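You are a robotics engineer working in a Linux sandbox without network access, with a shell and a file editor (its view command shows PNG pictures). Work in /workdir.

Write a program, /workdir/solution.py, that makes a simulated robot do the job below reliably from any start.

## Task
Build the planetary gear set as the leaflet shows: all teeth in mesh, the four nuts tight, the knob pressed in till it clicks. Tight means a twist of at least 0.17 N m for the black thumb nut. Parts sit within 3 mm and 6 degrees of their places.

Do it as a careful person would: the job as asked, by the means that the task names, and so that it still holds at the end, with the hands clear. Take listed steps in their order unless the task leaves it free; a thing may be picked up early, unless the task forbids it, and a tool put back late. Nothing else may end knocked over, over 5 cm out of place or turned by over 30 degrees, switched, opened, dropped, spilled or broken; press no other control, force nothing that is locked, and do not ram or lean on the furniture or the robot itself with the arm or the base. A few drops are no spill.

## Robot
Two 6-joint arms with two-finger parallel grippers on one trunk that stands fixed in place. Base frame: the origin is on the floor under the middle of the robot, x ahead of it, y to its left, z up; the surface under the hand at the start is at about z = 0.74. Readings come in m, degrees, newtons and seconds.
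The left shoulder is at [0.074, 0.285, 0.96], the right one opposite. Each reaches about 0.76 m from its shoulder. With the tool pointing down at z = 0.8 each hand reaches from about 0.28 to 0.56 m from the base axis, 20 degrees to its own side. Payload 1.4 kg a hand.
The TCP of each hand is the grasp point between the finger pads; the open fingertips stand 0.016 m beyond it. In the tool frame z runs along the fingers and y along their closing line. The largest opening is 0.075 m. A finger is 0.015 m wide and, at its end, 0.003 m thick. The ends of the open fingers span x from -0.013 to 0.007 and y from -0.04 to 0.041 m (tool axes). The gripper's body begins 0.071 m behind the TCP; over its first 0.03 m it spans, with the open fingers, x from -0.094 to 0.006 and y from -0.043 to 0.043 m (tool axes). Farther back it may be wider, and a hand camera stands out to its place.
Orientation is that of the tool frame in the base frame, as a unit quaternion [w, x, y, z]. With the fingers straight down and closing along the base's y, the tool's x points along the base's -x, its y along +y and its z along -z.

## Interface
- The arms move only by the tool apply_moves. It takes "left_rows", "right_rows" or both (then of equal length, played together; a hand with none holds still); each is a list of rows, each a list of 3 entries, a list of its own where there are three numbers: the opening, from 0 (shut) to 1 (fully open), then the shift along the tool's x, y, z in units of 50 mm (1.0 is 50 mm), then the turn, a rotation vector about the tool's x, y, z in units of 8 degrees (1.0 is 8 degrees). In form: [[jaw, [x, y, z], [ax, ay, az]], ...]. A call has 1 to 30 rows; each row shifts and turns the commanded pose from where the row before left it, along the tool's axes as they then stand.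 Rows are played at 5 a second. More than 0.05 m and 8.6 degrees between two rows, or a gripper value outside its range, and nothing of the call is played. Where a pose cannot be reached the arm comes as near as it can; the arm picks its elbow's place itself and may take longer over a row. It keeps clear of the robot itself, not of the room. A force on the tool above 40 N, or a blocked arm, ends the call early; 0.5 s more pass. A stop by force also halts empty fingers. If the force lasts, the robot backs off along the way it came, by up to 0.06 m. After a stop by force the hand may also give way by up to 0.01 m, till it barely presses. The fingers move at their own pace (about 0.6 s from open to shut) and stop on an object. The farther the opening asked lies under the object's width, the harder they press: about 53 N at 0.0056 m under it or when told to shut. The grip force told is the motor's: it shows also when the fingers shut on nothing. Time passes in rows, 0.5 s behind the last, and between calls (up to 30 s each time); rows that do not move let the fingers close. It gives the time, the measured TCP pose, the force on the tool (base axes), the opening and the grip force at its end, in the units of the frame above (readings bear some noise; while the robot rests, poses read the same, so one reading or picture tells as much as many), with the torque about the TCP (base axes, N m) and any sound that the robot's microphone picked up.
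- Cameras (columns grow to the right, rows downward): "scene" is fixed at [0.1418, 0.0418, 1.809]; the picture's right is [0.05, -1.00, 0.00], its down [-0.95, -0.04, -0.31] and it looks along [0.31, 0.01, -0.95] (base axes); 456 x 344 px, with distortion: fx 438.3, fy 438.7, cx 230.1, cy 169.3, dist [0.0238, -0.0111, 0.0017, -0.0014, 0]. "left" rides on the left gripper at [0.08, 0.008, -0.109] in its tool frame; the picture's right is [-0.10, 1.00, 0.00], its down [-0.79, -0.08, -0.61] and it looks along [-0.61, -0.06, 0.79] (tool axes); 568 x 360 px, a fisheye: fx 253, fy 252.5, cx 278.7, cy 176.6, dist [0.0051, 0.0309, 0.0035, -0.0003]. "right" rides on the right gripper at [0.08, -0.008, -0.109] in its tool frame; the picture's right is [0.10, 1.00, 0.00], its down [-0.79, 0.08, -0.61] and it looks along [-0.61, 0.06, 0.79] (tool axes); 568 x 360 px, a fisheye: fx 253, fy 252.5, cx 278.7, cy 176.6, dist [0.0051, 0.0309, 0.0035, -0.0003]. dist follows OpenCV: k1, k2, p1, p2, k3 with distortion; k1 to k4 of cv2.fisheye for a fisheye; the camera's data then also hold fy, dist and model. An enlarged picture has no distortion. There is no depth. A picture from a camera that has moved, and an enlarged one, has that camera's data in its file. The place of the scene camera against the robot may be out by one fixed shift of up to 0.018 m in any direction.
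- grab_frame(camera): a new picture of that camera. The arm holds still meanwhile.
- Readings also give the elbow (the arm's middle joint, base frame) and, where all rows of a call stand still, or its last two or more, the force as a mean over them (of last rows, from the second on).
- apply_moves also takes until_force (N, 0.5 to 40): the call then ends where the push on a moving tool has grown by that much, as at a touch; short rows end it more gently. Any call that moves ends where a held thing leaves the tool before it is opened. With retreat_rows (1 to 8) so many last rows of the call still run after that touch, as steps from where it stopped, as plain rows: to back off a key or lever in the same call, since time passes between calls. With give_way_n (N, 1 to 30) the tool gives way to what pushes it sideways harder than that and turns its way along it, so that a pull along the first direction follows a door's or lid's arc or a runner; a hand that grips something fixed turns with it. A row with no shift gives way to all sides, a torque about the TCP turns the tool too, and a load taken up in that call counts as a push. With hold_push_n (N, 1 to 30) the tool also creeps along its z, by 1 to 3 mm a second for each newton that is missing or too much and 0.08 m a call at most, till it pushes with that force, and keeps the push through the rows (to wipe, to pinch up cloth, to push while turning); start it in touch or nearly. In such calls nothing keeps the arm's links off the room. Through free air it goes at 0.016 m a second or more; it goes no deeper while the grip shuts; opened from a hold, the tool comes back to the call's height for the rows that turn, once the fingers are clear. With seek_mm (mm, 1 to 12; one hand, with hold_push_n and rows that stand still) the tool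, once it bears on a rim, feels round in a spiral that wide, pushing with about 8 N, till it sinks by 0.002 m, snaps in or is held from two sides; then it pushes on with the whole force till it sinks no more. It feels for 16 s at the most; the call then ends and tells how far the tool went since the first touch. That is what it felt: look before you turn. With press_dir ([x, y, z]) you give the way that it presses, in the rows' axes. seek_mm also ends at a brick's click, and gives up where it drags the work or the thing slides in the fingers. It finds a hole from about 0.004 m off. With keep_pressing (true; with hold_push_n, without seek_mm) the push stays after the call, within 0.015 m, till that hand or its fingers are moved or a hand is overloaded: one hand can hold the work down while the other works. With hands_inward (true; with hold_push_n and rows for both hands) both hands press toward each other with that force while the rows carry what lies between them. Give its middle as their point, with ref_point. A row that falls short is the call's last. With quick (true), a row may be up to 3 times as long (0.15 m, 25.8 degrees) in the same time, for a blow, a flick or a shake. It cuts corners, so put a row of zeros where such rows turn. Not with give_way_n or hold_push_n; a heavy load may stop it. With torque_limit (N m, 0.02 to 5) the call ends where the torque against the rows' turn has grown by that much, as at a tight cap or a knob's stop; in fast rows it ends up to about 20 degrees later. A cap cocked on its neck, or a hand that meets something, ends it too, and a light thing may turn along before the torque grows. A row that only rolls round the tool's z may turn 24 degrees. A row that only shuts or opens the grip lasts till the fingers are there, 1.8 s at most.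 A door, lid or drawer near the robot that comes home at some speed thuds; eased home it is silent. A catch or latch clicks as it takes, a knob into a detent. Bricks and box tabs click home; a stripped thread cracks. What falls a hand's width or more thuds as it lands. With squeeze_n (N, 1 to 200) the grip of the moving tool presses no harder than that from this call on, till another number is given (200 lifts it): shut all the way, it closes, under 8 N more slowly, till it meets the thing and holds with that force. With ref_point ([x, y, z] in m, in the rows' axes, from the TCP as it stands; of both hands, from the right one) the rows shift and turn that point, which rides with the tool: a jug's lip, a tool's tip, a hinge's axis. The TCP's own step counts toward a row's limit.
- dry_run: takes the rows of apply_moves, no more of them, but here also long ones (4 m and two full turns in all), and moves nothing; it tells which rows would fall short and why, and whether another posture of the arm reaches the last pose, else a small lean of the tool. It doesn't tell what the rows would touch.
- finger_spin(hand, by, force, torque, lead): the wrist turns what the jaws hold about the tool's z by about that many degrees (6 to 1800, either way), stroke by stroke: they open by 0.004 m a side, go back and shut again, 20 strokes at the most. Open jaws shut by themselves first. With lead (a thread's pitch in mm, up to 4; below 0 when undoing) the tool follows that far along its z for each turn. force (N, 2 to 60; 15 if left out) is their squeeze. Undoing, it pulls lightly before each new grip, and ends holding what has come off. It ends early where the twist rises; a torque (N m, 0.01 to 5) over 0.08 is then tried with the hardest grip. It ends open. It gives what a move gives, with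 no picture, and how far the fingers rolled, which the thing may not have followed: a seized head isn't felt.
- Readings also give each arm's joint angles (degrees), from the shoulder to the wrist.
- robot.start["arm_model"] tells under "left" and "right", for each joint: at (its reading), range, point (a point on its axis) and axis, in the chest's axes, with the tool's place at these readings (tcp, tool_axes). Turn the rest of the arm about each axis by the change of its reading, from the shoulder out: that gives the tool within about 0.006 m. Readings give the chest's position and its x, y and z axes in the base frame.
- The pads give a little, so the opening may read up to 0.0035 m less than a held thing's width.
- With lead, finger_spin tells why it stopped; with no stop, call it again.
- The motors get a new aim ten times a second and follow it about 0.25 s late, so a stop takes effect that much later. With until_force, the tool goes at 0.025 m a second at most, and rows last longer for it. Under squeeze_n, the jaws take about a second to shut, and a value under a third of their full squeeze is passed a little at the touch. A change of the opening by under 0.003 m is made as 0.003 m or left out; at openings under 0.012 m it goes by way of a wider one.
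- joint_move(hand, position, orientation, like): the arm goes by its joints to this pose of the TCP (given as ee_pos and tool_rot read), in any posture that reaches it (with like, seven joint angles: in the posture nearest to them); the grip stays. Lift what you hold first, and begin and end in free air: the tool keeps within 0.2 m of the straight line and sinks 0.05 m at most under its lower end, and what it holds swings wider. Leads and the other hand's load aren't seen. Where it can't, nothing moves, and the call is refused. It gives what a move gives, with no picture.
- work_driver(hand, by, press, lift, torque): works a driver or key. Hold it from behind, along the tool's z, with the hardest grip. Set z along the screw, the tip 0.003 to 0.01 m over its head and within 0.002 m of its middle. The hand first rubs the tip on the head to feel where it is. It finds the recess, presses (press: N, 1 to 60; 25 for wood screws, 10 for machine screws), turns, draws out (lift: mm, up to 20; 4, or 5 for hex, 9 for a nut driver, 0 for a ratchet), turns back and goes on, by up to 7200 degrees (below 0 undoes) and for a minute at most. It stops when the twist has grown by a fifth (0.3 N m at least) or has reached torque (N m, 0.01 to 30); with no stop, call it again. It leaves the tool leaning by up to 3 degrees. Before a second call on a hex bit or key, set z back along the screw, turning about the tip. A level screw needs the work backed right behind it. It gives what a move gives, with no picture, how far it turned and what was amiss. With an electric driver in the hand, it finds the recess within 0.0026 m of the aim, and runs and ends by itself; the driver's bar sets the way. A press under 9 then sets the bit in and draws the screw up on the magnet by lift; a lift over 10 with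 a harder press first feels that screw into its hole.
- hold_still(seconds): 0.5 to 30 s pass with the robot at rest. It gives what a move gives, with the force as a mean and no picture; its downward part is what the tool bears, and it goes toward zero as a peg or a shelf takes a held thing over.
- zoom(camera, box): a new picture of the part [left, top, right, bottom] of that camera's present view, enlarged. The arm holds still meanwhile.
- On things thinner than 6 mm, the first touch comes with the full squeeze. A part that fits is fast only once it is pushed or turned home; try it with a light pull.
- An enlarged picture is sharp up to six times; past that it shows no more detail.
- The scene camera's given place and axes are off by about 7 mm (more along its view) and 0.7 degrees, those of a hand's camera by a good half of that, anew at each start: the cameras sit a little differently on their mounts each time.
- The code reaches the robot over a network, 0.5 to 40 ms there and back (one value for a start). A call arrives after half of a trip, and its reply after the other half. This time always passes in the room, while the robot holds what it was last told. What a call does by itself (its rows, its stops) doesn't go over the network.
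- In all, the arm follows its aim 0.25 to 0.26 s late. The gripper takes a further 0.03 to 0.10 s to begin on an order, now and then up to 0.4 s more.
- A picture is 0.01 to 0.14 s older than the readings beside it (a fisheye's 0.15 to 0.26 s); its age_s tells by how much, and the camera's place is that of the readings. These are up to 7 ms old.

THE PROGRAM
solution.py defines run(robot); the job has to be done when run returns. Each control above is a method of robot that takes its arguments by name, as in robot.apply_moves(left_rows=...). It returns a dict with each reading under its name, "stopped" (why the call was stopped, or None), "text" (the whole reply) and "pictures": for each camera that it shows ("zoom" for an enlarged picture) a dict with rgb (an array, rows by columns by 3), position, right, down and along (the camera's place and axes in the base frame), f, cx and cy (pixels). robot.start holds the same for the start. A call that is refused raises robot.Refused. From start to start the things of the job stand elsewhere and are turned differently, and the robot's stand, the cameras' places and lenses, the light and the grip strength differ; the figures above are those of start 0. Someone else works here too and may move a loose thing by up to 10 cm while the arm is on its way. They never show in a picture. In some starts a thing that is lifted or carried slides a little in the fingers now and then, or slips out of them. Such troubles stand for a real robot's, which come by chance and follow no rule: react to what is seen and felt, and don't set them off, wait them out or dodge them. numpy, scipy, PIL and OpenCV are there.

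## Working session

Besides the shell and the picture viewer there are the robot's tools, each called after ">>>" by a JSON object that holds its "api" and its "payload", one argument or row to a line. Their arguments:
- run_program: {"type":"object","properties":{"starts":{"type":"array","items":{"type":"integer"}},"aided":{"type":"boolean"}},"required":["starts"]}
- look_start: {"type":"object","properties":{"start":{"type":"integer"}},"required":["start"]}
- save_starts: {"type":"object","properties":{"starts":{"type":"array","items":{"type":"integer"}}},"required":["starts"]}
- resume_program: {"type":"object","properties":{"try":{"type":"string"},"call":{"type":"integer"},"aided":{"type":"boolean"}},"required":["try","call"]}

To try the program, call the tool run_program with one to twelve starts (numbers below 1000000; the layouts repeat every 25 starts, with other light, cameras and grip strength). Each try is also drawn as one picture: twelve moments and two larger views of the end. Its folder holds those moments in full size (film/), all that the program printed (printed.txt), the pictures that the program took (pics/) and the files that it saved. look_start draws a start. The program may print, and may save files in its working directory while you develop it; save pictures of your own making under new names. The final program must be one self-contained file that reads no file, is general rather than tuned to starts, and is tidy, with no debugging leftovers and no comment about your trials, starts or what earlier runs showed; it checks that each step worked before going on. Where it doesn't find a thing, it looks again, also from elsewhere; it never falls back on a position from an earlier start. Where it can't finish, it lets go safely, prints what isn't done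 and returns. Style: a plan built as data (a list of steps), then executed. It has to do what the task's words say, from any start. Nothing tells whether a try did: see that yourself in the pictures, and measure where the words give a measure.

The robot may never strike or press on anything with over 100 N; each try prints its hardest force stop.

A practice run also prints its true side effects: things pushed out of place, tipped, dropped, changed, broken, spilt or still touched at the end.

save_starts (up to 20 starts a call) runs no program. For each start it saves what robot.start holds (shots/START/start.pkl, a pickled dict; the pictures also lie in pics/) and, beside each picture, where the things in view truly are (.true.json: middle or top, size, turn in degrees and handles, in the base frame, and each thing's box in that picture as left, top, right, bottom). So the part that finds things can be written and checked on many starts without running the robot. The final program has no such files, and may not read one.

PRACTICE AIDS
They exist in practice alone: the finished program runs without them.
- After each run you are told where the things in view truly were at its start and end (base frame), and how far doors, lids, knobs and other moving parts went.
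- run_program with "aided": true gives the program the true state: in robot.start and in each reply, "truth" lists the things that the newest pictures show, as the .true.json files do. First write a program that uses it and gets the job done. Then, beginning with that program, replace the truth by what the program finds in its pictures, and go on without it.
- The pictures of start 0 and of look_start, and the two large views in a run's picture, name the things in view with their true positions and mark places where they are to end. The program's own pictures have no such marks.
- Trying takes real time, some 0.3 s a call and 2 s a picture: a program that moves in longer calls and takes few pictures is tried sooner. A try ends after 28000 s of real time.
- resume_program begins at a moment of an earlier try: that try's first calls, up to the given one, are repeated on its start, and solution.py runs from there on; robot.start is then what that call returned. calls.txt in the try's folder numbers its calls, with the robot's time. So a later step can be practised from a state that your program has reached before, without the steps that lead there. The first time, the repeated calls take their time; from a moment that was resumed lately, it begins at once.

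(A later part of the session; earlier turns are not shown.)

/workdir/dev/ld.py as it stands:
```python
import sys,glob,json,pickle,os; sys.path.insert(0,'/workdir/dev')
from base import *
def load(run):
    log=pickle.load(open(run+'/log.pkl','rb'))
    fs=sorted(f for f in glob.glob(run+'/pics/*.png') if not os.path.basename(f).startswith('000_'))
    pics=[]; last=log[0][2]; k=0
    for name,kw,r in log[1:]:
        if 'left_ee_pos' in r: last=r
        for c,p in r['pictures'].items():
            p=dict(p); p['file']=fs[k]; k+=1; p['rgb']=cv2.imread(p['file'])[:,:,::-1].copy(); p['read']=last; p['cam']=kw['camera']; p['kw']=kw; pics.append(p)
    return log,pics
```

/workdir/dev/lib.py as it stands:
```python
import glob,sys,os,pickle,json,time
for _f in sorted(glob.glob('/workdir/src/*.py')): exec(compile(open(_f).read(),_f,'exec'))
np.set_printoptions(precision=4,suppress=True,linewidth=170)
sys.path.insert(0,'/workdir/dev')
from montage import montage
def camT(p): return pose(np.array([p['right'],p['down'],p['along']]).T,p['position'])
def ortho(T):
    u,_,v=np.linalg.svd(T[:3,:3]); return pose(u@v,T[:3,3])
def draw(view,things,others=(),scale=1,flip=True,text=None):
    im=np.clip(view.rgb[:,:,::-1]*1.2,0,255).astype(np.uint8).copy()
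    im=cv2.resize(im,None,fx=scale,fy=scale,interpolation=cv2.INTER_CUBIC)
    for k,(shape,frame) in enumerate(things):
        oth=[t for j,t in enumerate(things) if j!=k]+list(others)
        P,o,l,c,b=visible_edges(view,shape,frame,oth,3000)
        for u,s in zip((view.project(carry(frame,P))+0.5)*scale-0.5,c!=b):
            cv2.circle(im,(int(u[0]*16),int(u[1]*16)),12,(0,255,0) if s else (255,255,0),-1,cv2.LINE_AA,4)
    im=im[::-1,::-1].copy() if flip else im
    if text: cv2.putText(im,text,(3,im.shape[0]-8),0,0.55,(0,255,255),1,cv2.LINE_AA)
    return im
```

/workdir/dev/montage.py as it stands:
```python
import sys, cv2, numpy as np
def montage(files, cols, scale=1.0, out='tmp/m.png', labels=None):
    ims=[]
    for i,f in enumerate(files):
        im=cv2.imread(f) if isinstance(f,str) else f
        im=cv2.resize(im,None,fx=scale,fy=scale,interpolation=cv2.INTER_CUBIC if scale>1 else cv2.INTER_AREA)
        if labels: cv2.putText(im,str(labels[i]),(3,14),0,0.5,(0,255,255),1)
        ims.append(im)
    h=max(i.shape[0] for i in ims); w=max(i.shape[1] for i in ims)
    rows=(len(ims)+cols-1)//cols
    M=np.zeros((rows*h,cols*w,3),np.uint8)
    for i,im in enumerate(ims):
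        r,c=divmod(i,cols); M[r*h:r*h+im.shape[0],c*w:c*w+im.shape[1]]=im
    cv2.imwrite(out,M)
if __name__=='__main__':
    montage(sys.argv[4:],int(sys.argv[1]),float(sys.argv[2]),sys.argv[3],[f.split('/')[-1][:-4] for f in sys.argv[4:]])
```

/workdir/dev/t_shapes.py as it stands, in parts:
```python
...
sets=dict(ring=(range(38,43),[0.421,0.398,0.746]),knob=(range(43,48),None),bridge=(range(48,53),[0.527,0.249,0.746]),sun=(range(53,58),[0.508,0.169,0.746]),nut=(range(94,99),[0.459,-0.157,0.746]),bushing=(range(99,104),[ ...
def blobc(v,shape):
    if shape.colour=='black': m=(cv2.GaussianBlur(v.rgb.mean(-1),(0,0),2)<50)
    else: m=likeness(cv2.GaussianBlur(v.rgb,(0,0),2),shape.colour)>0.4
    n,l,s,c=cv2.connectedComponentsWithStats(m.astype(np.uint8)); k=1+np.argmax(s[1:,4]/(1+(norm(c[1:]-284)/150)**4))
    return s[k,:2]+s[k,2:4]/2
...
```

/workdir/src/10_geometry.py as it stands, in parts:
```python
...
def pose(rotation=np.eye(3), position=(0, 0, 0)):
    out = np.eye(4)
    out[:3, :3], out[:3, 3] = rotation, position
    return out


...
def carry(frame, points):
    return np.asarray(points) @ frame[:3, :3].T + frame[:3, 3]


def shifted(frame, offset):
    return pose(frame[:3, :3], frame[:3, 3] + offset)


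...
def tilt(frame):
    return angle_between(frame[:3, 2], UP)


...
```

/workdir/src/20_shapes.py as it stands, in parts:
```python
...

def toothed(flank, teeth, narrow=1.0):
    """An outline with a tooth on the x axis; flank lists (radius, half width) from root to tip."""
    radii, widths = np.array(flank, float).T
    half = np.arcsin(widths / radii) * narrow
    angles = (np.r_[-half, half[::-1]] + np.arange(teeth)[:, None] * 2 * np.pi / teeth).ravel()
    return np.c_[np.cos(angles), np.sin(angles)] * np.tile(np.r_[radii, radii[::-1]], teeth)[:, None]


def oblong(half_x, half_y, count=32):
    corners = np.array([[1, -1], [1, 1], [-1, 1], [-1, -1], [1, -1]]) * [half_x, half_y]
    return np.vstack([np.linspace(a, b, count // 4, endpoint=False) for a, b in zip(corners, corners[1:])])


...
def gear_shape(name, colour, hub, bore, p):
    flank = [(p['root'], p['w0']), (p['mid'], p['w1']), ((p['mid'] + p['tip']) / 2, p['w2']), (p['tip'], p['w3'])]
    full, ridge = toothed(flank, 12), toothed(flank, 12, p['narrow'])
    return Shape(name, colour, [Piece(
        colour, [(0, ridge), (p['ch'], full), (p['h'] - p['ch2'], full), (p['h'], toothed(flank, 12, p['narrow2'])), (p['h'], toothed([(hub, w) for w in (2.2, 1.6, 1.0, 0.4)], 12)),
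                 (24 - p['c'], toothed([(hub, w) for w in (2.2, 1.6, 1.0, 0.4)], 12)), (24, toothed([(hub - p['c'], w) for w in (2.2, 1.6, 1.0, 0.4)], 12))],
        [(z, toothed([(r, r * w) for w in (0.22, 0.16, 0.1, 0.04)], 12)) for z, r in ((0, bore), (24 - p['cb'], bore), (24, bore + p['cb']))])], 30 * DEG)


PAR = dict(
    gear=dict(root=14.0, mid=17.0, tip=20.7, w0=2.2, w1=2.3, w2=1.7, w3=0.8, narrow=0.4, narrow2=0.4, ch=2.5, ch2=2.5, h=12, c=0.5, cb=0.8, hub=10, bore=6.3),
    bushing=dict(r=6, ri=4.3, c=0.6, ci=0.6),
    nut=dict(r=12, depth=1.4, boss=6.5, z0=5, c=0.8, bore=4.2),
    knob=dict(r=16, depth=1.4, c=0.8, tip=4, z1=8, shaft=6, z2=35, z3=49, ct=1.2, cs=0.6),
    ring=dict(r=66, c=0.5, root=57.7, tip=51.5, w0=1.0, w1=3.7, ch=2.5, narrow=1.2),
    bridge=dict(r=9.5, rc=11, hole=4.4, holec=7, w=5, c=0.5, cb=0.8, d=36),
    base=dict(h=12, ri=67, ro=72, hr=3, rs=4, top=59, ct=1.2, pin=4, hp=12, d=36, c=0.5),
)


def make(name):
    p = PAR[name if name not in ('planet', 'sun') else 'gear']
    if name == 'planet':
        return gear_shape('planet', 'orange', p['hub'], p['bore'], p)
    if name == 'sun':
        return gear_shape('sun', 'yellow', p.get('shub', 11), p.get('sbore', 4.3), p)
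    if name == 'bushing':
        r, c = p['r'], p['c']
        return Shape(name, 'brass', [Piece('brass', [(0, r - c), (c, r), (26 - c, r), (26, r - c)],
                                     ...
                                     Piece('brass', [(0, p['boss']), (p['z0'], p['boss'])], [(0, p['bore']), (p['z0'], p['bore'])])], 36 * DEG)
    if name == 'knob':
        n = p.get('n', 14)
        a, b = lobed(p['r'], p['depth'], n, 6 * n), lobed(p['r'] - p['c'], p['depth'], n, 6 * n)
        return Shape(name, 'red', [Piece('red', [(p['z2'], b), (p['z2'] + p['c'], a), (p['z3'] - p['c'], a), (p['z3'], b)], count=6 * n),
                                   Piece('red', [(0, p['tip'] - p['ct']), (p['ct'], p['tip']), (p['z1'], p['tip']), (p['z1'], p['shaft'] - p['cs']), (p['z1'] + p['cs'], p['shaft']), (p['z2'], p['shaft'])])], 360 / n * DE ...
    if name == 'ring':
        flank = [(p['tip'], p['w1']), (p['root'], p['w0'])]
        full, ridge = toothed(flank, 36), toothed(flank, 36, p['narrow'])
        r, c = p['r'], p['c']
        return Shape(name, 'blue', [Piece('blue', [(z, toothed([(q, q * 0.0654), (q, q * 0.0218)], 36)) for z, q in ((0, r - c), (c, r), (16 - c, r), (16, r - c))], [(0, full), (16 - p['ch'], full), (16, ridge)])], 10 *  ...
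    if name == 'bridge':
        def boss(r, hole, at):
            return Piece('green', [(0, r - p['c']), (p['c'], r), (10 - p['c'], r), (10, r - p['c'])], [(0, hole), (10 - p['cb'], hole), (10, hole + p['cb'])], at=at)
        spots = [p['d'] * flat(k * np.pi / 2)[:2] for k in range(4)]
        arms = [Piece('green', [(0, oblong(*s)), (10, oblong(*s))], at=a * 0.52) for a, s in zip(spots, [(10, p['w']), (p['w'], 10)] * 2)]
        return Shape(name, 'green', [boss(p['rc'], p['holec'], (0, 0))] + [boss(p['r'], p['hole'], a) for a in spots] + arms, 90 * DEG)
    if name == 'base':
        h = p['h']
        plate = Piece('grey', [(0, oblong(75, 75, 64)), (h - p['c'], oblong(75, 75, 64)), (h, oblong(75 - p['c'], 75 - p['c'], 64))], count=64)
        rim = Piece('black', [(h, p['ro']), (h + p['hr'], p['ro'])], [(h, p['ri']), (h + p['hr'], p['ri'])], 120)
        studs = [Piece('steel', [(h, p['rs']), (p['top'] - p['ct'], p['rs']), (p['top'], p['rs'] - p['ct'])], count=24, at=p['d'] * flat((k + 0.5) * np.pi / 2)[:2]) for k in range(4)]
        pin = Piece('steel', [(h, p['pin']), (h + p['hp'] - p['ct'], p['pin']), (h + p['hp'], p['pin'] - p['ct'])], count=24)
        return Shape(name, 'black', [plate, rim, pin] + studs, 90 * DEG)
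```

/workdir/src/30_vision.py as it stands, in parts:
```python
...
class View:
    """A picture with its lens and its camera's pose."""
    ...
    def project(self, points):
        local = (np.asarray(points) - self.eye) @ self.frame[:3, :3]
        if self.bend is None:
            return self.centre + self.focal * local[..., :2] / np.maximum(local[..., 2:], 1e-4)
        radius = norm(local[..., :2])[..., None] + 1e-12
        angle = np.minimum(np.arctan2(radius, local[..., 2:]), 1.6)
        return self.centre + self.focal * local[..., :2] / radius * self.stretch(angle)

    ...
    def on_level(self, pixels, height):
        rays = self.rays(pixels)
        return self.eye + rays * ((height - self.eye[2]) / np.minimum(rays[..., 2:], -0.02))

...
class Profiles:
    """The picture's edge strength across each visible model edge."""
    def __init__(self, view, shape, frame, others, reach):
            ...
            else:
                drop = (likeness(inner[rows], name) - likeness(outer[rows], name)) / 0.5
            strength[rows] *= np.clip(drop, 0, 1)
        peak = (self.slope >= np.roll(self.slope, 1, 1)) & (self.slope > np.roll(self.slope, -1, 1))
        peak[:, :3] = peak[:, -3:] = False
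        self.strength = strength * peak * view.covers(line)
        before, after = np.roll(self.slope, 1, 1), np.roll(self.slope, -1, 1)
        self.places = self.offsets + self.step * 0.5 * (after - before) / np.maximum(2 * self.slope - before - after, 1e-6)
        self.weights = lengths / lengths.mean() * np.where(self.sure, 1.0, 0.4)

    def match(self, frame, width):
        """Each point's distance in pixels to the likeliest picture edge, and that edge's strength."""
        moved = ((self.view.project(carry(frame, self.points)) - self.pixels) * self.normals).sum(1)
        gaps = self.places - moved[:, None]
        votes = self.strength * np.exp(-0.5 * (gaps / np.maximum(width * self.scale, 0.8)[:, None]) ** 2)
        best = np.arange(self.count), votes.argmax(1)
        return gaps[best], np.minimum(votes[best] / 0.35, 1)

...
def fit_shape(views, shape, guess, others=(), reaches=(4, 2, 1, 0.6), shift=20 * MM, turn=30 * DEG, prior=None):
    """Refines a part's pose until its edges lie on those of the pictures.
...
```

View /workdir/tmp/m.png

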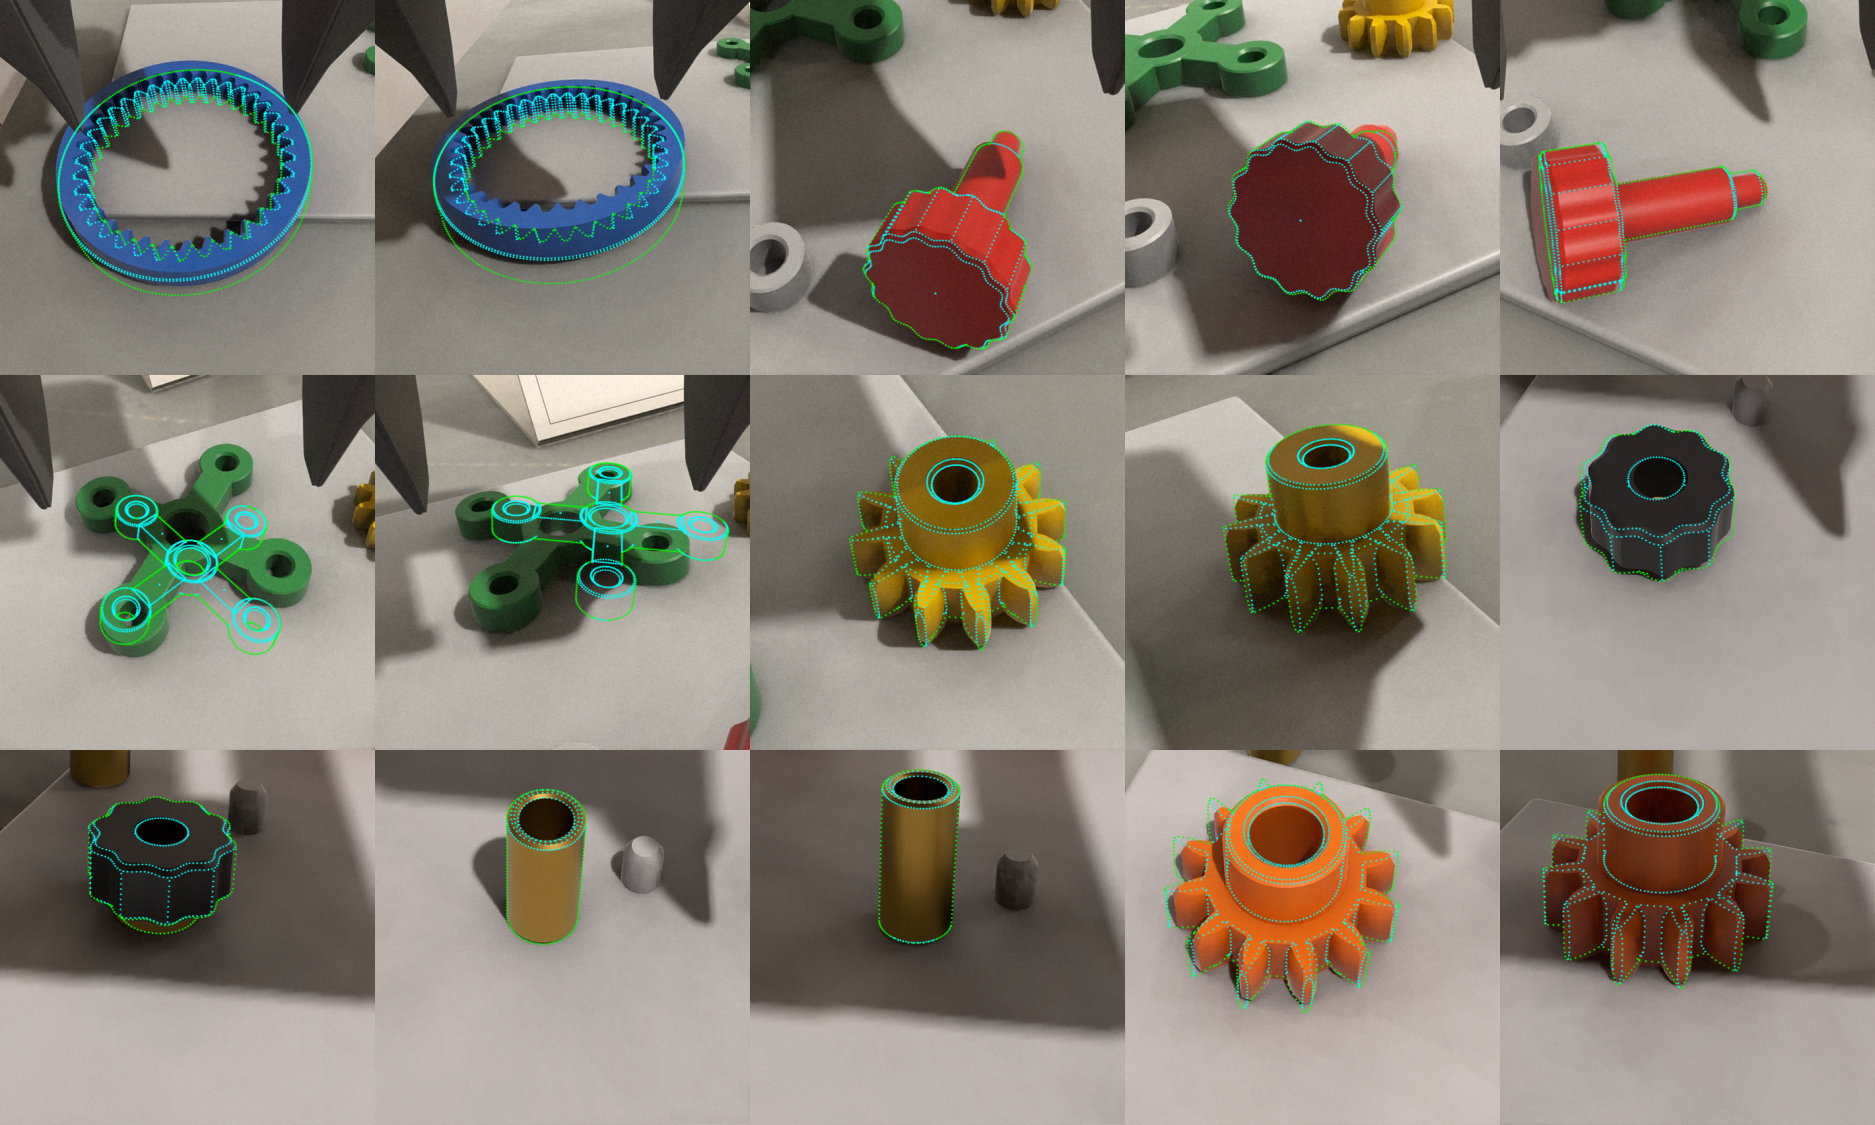

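```bash
cd /workdir/dev; python3 - <<'E'
from lib import *
import ld
log,pics=ld.load('/workdir/runs/008_start0')
def crop(i,x0,y0,s):
    im=pics[i]['rgb'][::-1,::-1,::-1][y0:y0+s,x0:x0+s]; return cv2.resize(np.clip(im*1.35,0,255).astype(np.uint8),(600,600),interpolation=cv2.INTER_CUBIC)
montage([crop(105,60,40,360),crop(57,130,90,360),crop(55,140,60,360),crop(38,270,180,220),crop(40,130,100,260),crop(20,120,120,340)],3,1,'/workdir/tmp/m.png')
E
```

```text
(no output)
```

View /workdir/tmp/m.png

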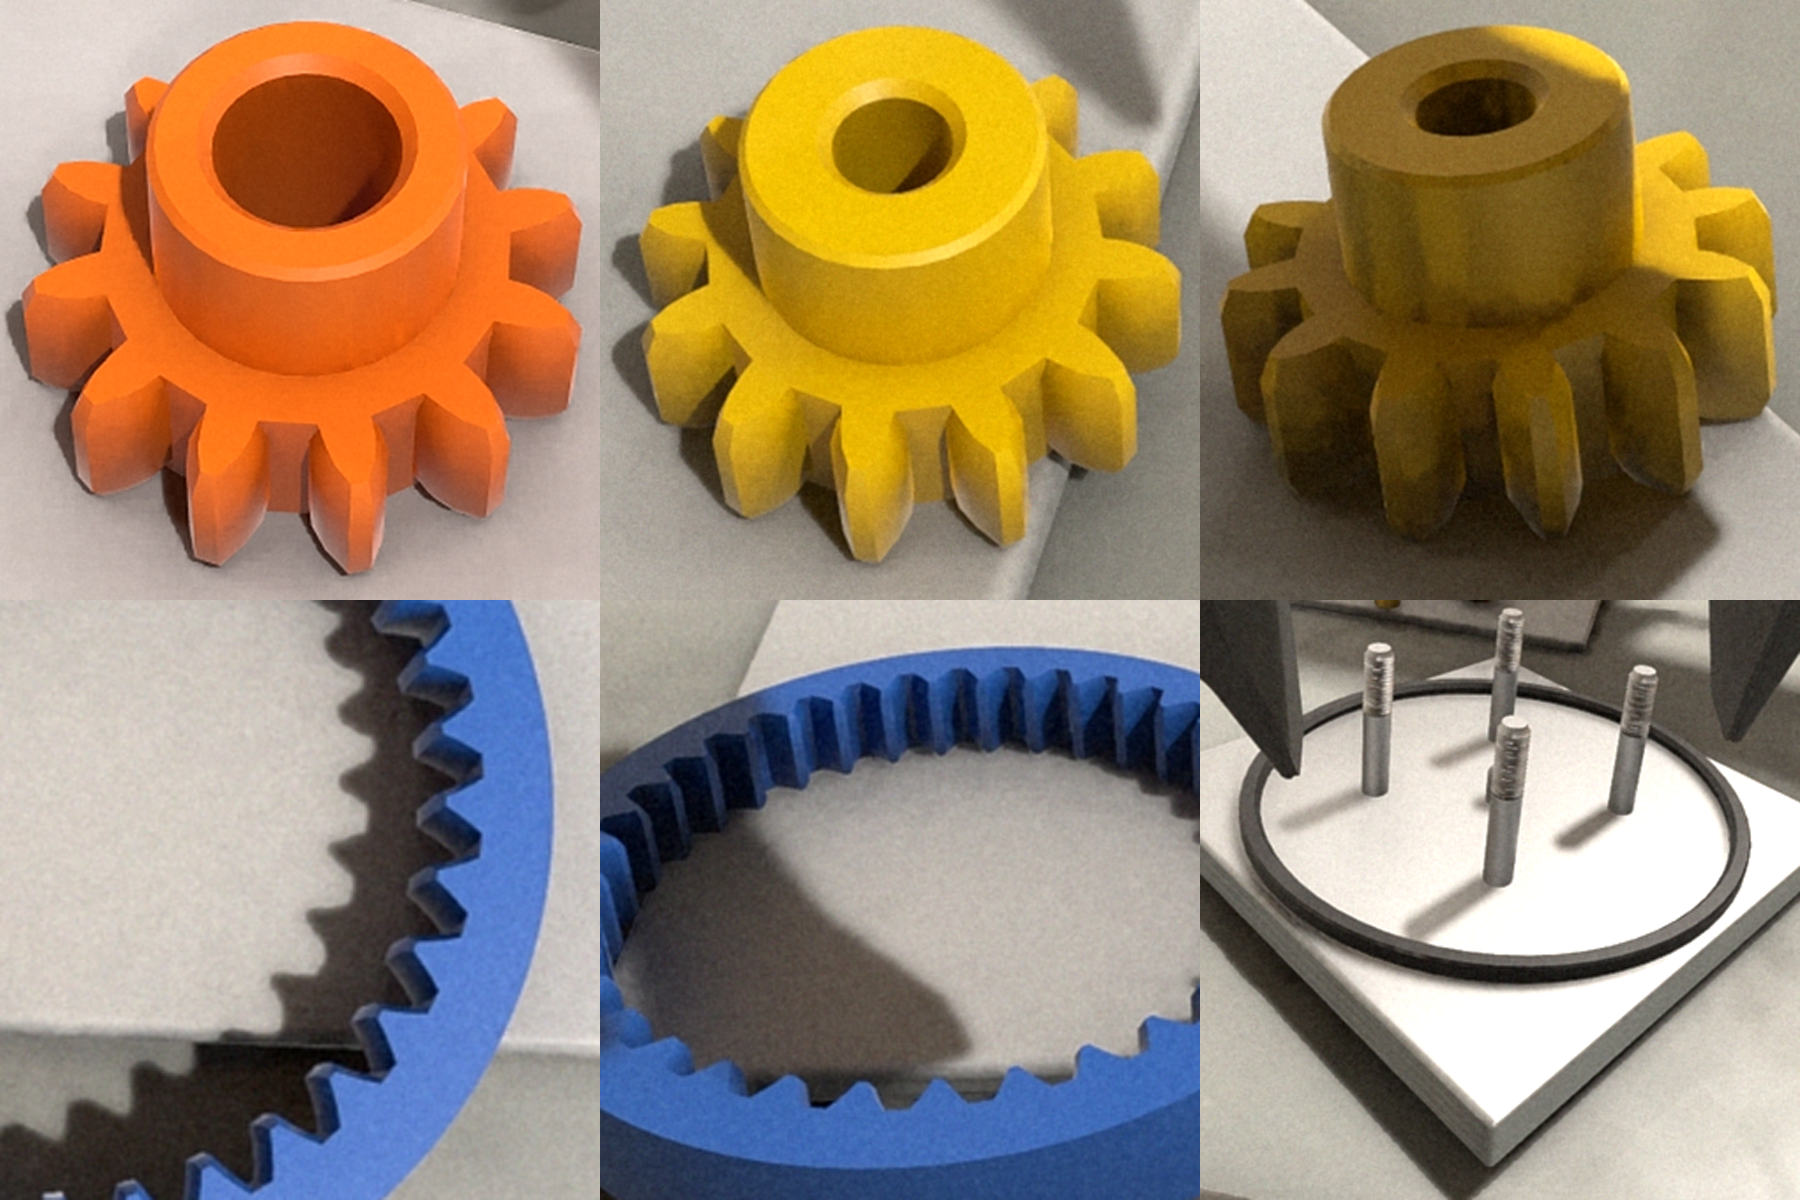

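```bash
cd /workdir; python3 - <<'E'
import re
s=open('src/20_shapes.py').read()
s=s.replace('''def toothed(flank, teeth, narrow=1.0):
    """An outline with a tooth on the x axis; flank lists (radius, half width) from root to tip."""
    radii, widths = np.array(flank, float).T
    half = np.arcsin(widths / radii) * narrow
''','''def toothed(flank, teeth, narrow=0.0, inset=0.0):
    """An outline with a tooth on the x axis; flank lists (radius, half width) from the inside out."""
    radii, widths = np.array(flank, float).T
    half = np.arcsin((widths - narrow) / radii)
    radii = radii - inset * np.linspace(0, 1, len(radii))
''')
s=s.replace("full, ridge = toothed(flank, 12), toothed(flank, 12, p['narrow'])","full, ridge = toothed(flank, 12), toothed(flank, 12, p['narrow'], p['inset'])")
s=s.replace("(p['h'] - p['ch2'], full), (p['h'], toothed(flank, 12, p['narrow2']))","(p['h'] - p['ch'], full), (p['h'], ridge)")
s=s.replace("narrow=0.4, narrow2=0.4, ch=2.5, ch2=2.5, h=12, c=0.5, cb=0.8, hub=10, bore=6.3","narrow=0.4, inset=0.8, ch=1.5, h=12, c=0.5, cb=1.0, hub=10, bore=6.3, shub=11, sbore=4.3")
s=s.replace("full, ridge = toothed(flank, 36), toothed(flank, 36, p['narrow'])","full, ridge = toothed(flank, 36), toothed([(p['tip'] + p['inset'], p['w1'] + p['narrow']), (p['root'], p['w0'] + p['narrow'])], 36)")
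s=s.replace("[(0, full), (16 - p['ch'], full), (16, ridge)]","[(0, ridge), (p['ch'], full), (16 - p['ch'], full), (16, ridge)]")
s=s.replace("ch=2.5, narrow=1.2","ch=1.5, narrow=0.3, inset=0.6").replace("ro=72, hr=3","ro=71, hr=4")
open('src/20_shapes.py','w').write(s)
s=open('src/30_vision.py').read()
s=s.replace("np.where(self.sure, 1.0, 0.4)","np.where(self.sure, 1.0, 0.4 if reach < 2.5 * MM else 0.03)")
open('src/30_vision.py','w').write(s)
E
cat > dev/opt_shapes.py <<'E'
from lib import *
import ld
from t_shapes import *
def coarse(v,shape,c,R):
    F=pose(R,c-R@shape.middle)
    for k in range(2):
        u=v.project(carry(F,shape.points)); cc=(u.min(0)+u.max(0))/2
        F=shifted(F,v.on_level(blobc(v,shape),0.755)-v.on_level(cc,0.755))
    return F
def optimise(key,items,names,rounds=(0.3,0.15,0.15,0.07,0.07)):
    def ev(refit=True):
        shapes={n:make(n) for n in set(i[0] for i in items)}; tot=0; fr=[]
        for n,v,F in items:
            f=fit_shape([v],shapes[n],F,reaches=(0.8,)) 
            e=Profiles(v,shapes[n],f.frame,(),0.8*MM); g,w=e.match(f.frame,0.3*MM)
            tot+=(e.weights*w*np.exp(-0.5*(g/np.maximum(e.scale*0.15*MM,0.6))**2)).sum()/e.weights.sum(); fr.append(f.frame)
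        return tot/len(items),fr
    for st in rounds:
        for it in items: it[2]=fit_shape([it[1]],make(it[0]),it[2],reaches=(2,1,0.6)).frame
        best,fr=ev()
        for n in names:
            for sg in (1,-1):
                moved=False
                while True:
                    old=PAR[key][n]; PAR[key][n]=old+sg*st
                    s,f=ev() if PAR[key][n]>0.05 else (0,0)
                    if s>best+2e-4:
                        best=s; moved=True
                        for it,F in zip(items,f): it[2]=F
                    else: PAR[key][n]=old; break
                if moved: break
    print(key,round(best,3),{k:round(v,2) for k,v in PAR[key].items()},flush=True)
if __name__=='__main__':
  out={}
  for key in sys.argv[1:]:
    items=[]
    for name in (['planet','sun'] if key=='gear' else [key]):
        shape=make(name)
        for i in sets[name][0]:
            v=View(pics[i],ortho(camT(pics[i])))
            c=v.on_level(blobc(v,shape),0.746+min(shape.height/2,0.013))
            if name=='knob': Rs=[rz(a*DEG)@ry(-78*DEG)@rz(b*DEG) for a in range(-60,21,20) for b in (0,13)]
            else: Rs=[rz(a*shape.period/4) for a in range(4 if shape.period else 1)] if name!='bridge' else [rz(a*DEG) for a in range(0,90,10)]
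            f=max((fit_shape([v],shape,coarse(v,shape,c,R),reaches=(8,5,3,2,1,0.6) if shape.size>0.045 else (4,3,2,1,0.6),turn=5*DEG) for R in Rs),key=lambda f:f.score)
            items.append([name,v,f.frame])
    fixed=dict(ring=['r','c'],bushing=[],nut=[],knob=['z3'],bridge=['d'],gear=[])[key]
    optimise(key,items,[n for n in PAR[key] if n not in fixed])
    print([(n,F[:3,3].round(4).tolist(),round(tilt(F)/DEG,1)) for n,v,F in items])
    pickle.dump((PAR[key],[draw(v,[(make(n),F)]) for n,v,F in items]),open(f'/workdir/tmp/opt_{key}.pkl','wb'))
E
cd dev; export OMP_NUM_THREADS=1 OPENBLAS_NUM_THREADS=1; (timeout 560 python3 opt_shapes.py gear bushing > ../tmp/o1.txt 2>&1 &) ; timeout 560 python3 opt_shapes.py ring bridge nut knob; sleep 20; cat ../tmp/o1.txt
```

```text
ring 0.655 {'r': 66, 'c': 0.5, 'root': 57.02, 'tip': 51.5, 'w0': 0.85, 'w1': 3.4, 'ch': 1.87, 'narrow': 0.6, 'inset': 0.9}
[('ring', [0.4247, 0.3998, 0.7436], 1.3), ('ring', [0.429, 0.4012, 0.7483], 3.1), ('ring', [0.4285, 0.4003, 0.7528], 4.2), ('ring', [0.4278, 0.3978, 0.7481], 2.7), ('ring', [0.4279, 0.4027, 0.7473], 3.3)]
bridge 0.199 {'r': 9.64, 'rc': 11.14, 'hole': 4.4, 'holec': 7.15, 'w': 5.07, 'c': 0.57, 'cb': 0.65, 'd': 36}
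[('bridge', [0.5313, 0.2476, 0.7489], 3.0), ('bridge', [0.53, 0.2483, 0.7523], 3.3), ('bridge', [0.5226, 0.2272, 0.763], 10.2), ('bridge', [0.528, 0.2452, 0.7518], 1.3), ('bridge', [0.5304, 0.2489, 0.751], 1.8)]
nut 0.482 {'r': 10.82, 'depth': 0.88, 'boss': 7.42, 'z0': 4.85, 'c': 0.95, 'bore': 3.98}
[('nut', [0.458, -0.1553, 0.7727], 16.5), ('nut', [0.4517, -0.1557, 0.7669], 2.0), ('nut', [0.4472, -0.1571, 0.7647], 2.5), ('nut', [0.4489, -0.1451, 0.7631], 4.5), ('nut', [0.4572, -0.158, 0.7667], 2.6)]
knob 0.652 {'r': 14.8, 'depth': 0.87, 'c': 1.7, 'tip': 3.25, 'z1': 8.68, 'shaft': 5.93, 'z2': 35.3, 'z3': 49, 'ct': 1.34, 'cs': 0.9}
[('knob', [0.4436, 0.2016, 0.7735], 77.2), ('knob', [0.4366, 0.2039, 0.773], 77.2), ('knob', [0.4303, 0.2052, 0.7713], 77.7), ('knob', [0.4414, 0.2115, 0.7736], 76.6), ('knob', [0.4393, 0.1963, 0.7732], 78.7)]
gear 0.642 {'root': 14.75, 'mid': 17.37, 'tip': 20.4, 'w0': 1.9, 'w1': 2.3, 'w2': 1.7, 'w3': 0.87, 'narrow': 0.4, 'inset': 0.95, 'ch': 1.95, 'h': 12, 'c': 0.65, 'cb': 1.0, 'hub': 10, 'bore': 6.53, 'shub': 11, 'sbore': 4.37}
[('planet', [0.5591, -0.1532, 0.7535], 2.2), ('planet', [0.5587, -0.1549, 0.7533], 2.2), ('planet', [0.5557, -0.1564, 0.7573], 2.1), ('planet', [0.5579, -0.1583, 0.7536], 1.9), ('planet', [0.558, -0.1532, 0.7539], 2.6), ('sun', [0.5124, 0.1607, 0.7455], 2.9), ('sun', [0.5127, 0.1615, 0.7475], 3.6), ('sun', [0.5126, 0.1616, 0.7524], 4.8), ('sun', [0.5082, 0.1591, 0.7467], 3.1), ('sun', [0.5141, 0.1673, 0.7468], 3.8)]
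bushing 0.829 {'r': 6.15, 'ri': 4.15, 'c': 0.6, 'ci': 0.6}
[('bushing', [0.4822, -0.2148, 0.7524], 2.4), ('bushing', [0.4812, -0.2151, 0.7557], 2.1), ('bushing', [0.4789, -0.2156, 0.7569], 2.3), ('bushing', [0.4806, -0.2157, 0.7538], 1.8), ('bushing', [0.4811, -0.213, 0.7545], 2.4)]
```

```bash
cd /workdir/dev; python3 - <<'E'
from lib import *
L=lambda k:pickle.load(open(f'/workdir/tmp/opt_{k}.pkl','rb'))[1]
montage([L('bridge')[0],L('bridge')[1],L('nut')[1],L('nut')[2],L('knob')[4],L('gear')[1]],3,1,'/workdir/tmp/m.png')
E
```

```text
(no output)
```

View /workdir/tmp/m.png

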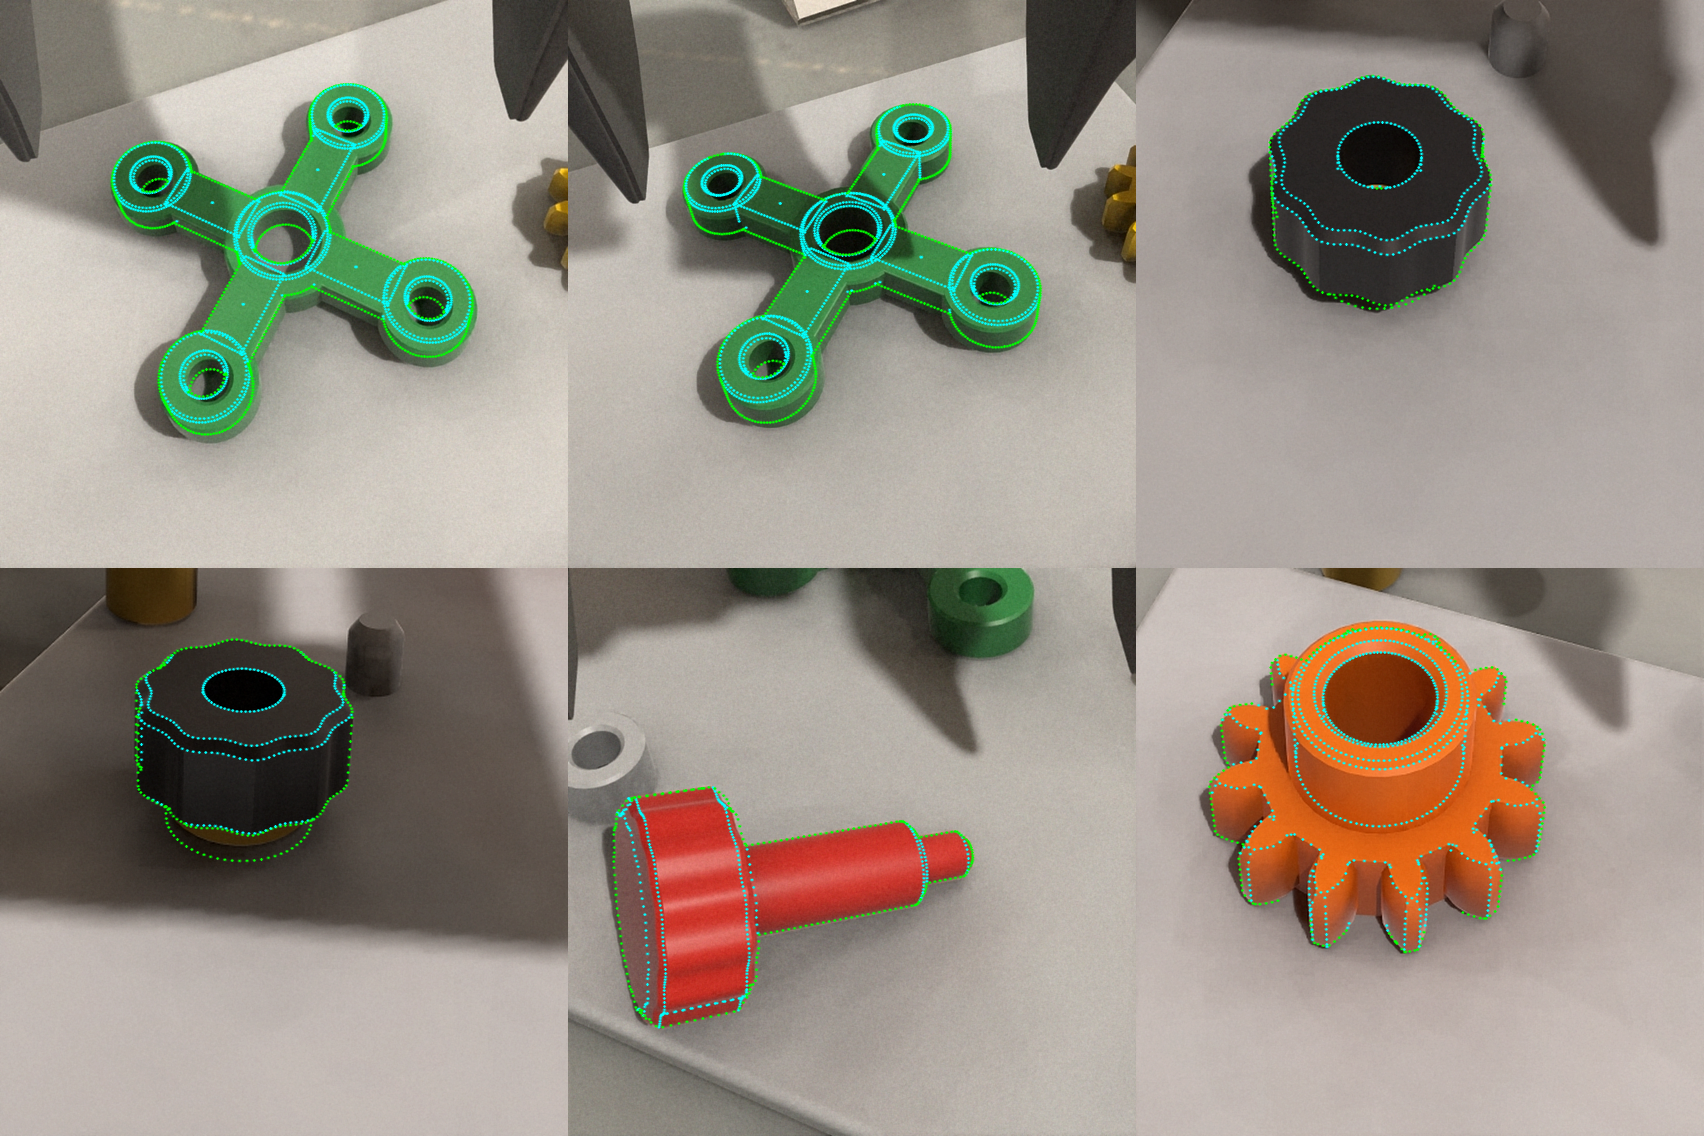

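```bash
cd /workdir; python3 - <<'E'
import re
s=open('src/20_shapes.py').read()
a=s.index('PAR = dict('); b=s.index('def make(name)')
s=s[:a]+'''PAR = dict(
    gear=dict(root=14.75, mid=17.37, tip=20.4, w0=1.9, w1=2.3, w2=1.7, w3=0.87, narrow=0.4, inset=0.95, ch=1.95, h=12, c=0.6, cb=1.0, hub=11, bore=6.4, shub=11, sbore=4.37),
    bushing=dict(r=6, ri=4.2, c=0.6, ci=0.6),
    nut=dict(r=12, depth=1.0, boss=7.5, z0=4, c=0.9, bore=4.4),
    knob=dict(r=16, depth=0.95, c=1.2, tip=3.5, z1=9.3, shaft=6.4, z2=38.1, z3=53, ct=1.4, cs=0.9),
    ring=dict(r=66, c=0.5, root=57.02, tip=51.5, w0=0.85, w1=3.4, ch=1.87, narrow=0.6, inset=0.9),
    bridge=dict(r=11, rc=13, hole=4.6, holec=7.5, w=5.5, c=0.6, cb=1.0, d=36, h=10),
    base=dict(h=12, ri=67, ro=71, hr=4, rs=4, top=59, ct=1.2, pin=4, hp=12, d=36, c=0.5),
)


'''+s[b:]
s=s.replace("[(0, oblong(*s)), (10, oblong(*s))]","[(0, oblong(*s)), (p['h'], oblong(*s))]")
open('src/20_shapes.py','w').write(s)
E
cat > dev/t_base.py <<'E'
from lib import *
import ld
from opt_shapes import optimise,pics
shape=make('base'); items=[]
for i in list(range(2,38))+list(range(58,94)):
    v=View(pics[i],ortho(camT(pics[i])))
    fs=[fit_shape([v],shape,pose(rz(57*DEG),np.array([0.408,0.03,0.74])+d),reaches=(14,9,5,3,2,1),turn=3*DEG) for d in ([0,0,0],[0.01,0,0],[-0.01,0,0],[0,0.01,0],[0,-0.01,0])]
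    f=max(fs,key=lambda f:f.score)
    items.append(['base',v,f.frame,f.score,i])
print(np.round([i[3] for i in items],2))
sub=[i[:3] for i in sorted(items,key=lambda i:-i[3])[:30:3]]
optimise('base',sub,[n for n in PAR['base'] if n not in ()],rounds=(0.6,0.3,0.15,0.1))
shape=make('base'); out={}
for n,v,F,s,i in items:
    f=fit_shape([v],shape,F,reaches=(3,2,1,0.7,0.7)); out[i]=(f.frame,f.score)
print(np.round([o[1] for o in out.values()],2))
pickle.dump(out,open('/workdir/tmp/basefits.pkl','wb'))
montage([draw(v,[(shape,out[i][0])]) for n,v,F,s,i in items[::12]],3,1,'/workdir/tmp/m.png')
E
sed -i "s/fixed=dict(.*/fixed=dict(ring=['r','c'],bushing=['r'],nut=['r'],knob=['r'],bridge=['d'],gear=[])[key]/" dev/opt_shapes.py
cd dev; export OMP_NUM_THREADS=1 OPENBLAS_NUM_THREADS=1; (timeout 560 python3 opt_shapes.py gear bushing bridge nut knob > ../tmp/o1.txt 2>&1 &) ; timeout 560 python3 t_base.py; sleep 5; cat ../tmp/o1.txt
```

```text
[0.64 0.5  0.49 0.54 0.55 0.54 0.64 0.62 0.54 0.51 0.65 0.62 0.56 0.64 0.63 0.66 0.71 0.64 0.72 0.76 0.57 0.75 0.72 0.7  0.68 0.62 0.76 0.7  0.58 0.73 0.7  0.74 0.67
 0.67 0.71 0.69 0.68 0.68 0.7  0.7  0.69 0.66 0.79 0.73 0.67 0.68 0.74 0.69 0.69 0.69 0.77 0.7  0.61 0.69 0.73 0.8  0.75 0.66 0.7  0.67 0.76 0.68 0.69 0.64 0.69 0.82
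 0.77 0.61 0.65 0.59 0.65 0.71]
base 0.623 {'h': 10.65, 'ri': 66.5, 'ro': 71.7, 'hr': 3.4, 'rs': 4, 'top': 58.55, 'ct': 3.15, 'pin': 4, 'hp': 11.4, 'd': 35.85, 'c': 0.95}
[0.81 0.77 0.55 0.57 0.63 0.65 0.84 0.76 0.76 0.62 0.81 0.79 0.67 0.84 0.8  0.85 0.93 0.82 0.79 0.92 0.79 0.87 0.9  0.91 0.86 0.75 0.89 0.9  0.77 0.91 0.93 0.9  0.88
 0.9  0.89 0.89 0.92 0.91 0.91 0.91 0.92 0.89 0.89 0.9  0.89 0.92 0.91 0.89 0.9  0.9  0.85 0.89 0.85 0.92 0.87 0.91 0.9  0.89 0.87 0.87 0.84 0.89 0.89 0.92 0.89 0.9
 0.9  0.89 0.86 0.86 0.88 0.9 ]
gear 0.74 {'root': 14.75, 'mid': 17.37, 'tip': 20.4, 'w0': 1.9, 'w1': 2.3, 'w2': 1.7, 'w3': 0.87, 'narrow': 0.4, 'inset': 0.95, 'ch': 1.95, 'h': 12, 'c': 0.6, 'cb': 1.0, 'hub': 11, 'bore': 6.55, 'shub': 11, 'sbore': 4.37}
[('planet', [0.5591, -0.1532, 0.7536], 2.2), ('planet', [0.5587, -0.1549, 0.7533], 2.2), ('planet', [0.5557, -0.1563, 0.7573], 2.1), ('planet', [0.5579, -0.1584, 0.7536], 1.9), ('planet', [0.558, -0.1532, 0.7539], 2.7), ('sun', [0.5124, 0.1607, 0.7454], 2.9), ('sun', [0.5127, 0.1615, 0.7474], 3.6), ('sun', [0.5127, 0.1616, 0.7524], 4.8), ('sun', [0.5082, 0.1591, 0.7466], 3.1), ('sun', [0.5141, 0.1673, 0.7467], 3.8)]
bushing 0.794 {'r': 6, 'ri': 4.12, 'c': 0.6, 'ci': 0.46}
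[('bushing', [0.4811, -0.2152, 0.7561], 2.7), ('bushing', [0.4795, -0.2156, 0.7581], 2.8), ('bushing', [0.4786, -0.2157, 0.7571], 2.5), ('bushing', [0.4791, -0.2147, 0.7564], 2.3), ('bushing', [0.4803, -0.2146, 0.757], 3.1)]
bridge 0.481 {'r': 11, 'rc': 14.5, 'hole': 4.53, 'holec': 7.95, 'w': 6.4, 'c': 0.6, 'cb': 1.0, 'd': 36, 'h': 9.7}
[('bridge', [0.532, 0.2471, 0.7449], 2.8), ('bridge', [0.5333, 0.2478, 0.747], 3.4), ('bridge', [0.5384, 0.2221, 0.753], 7.5), ('bridge', [0.5298, 0.2427, 0.7467], 3.0), ('bridge', [0.5338, 0.2514, 0.7467], 3.6)]
nut 0.508 {'r': 12, 'depth': 1.07, 'boss': 7.43, 'z0': 3.72, 'c': 1.05, 'bore': 4.4}
```

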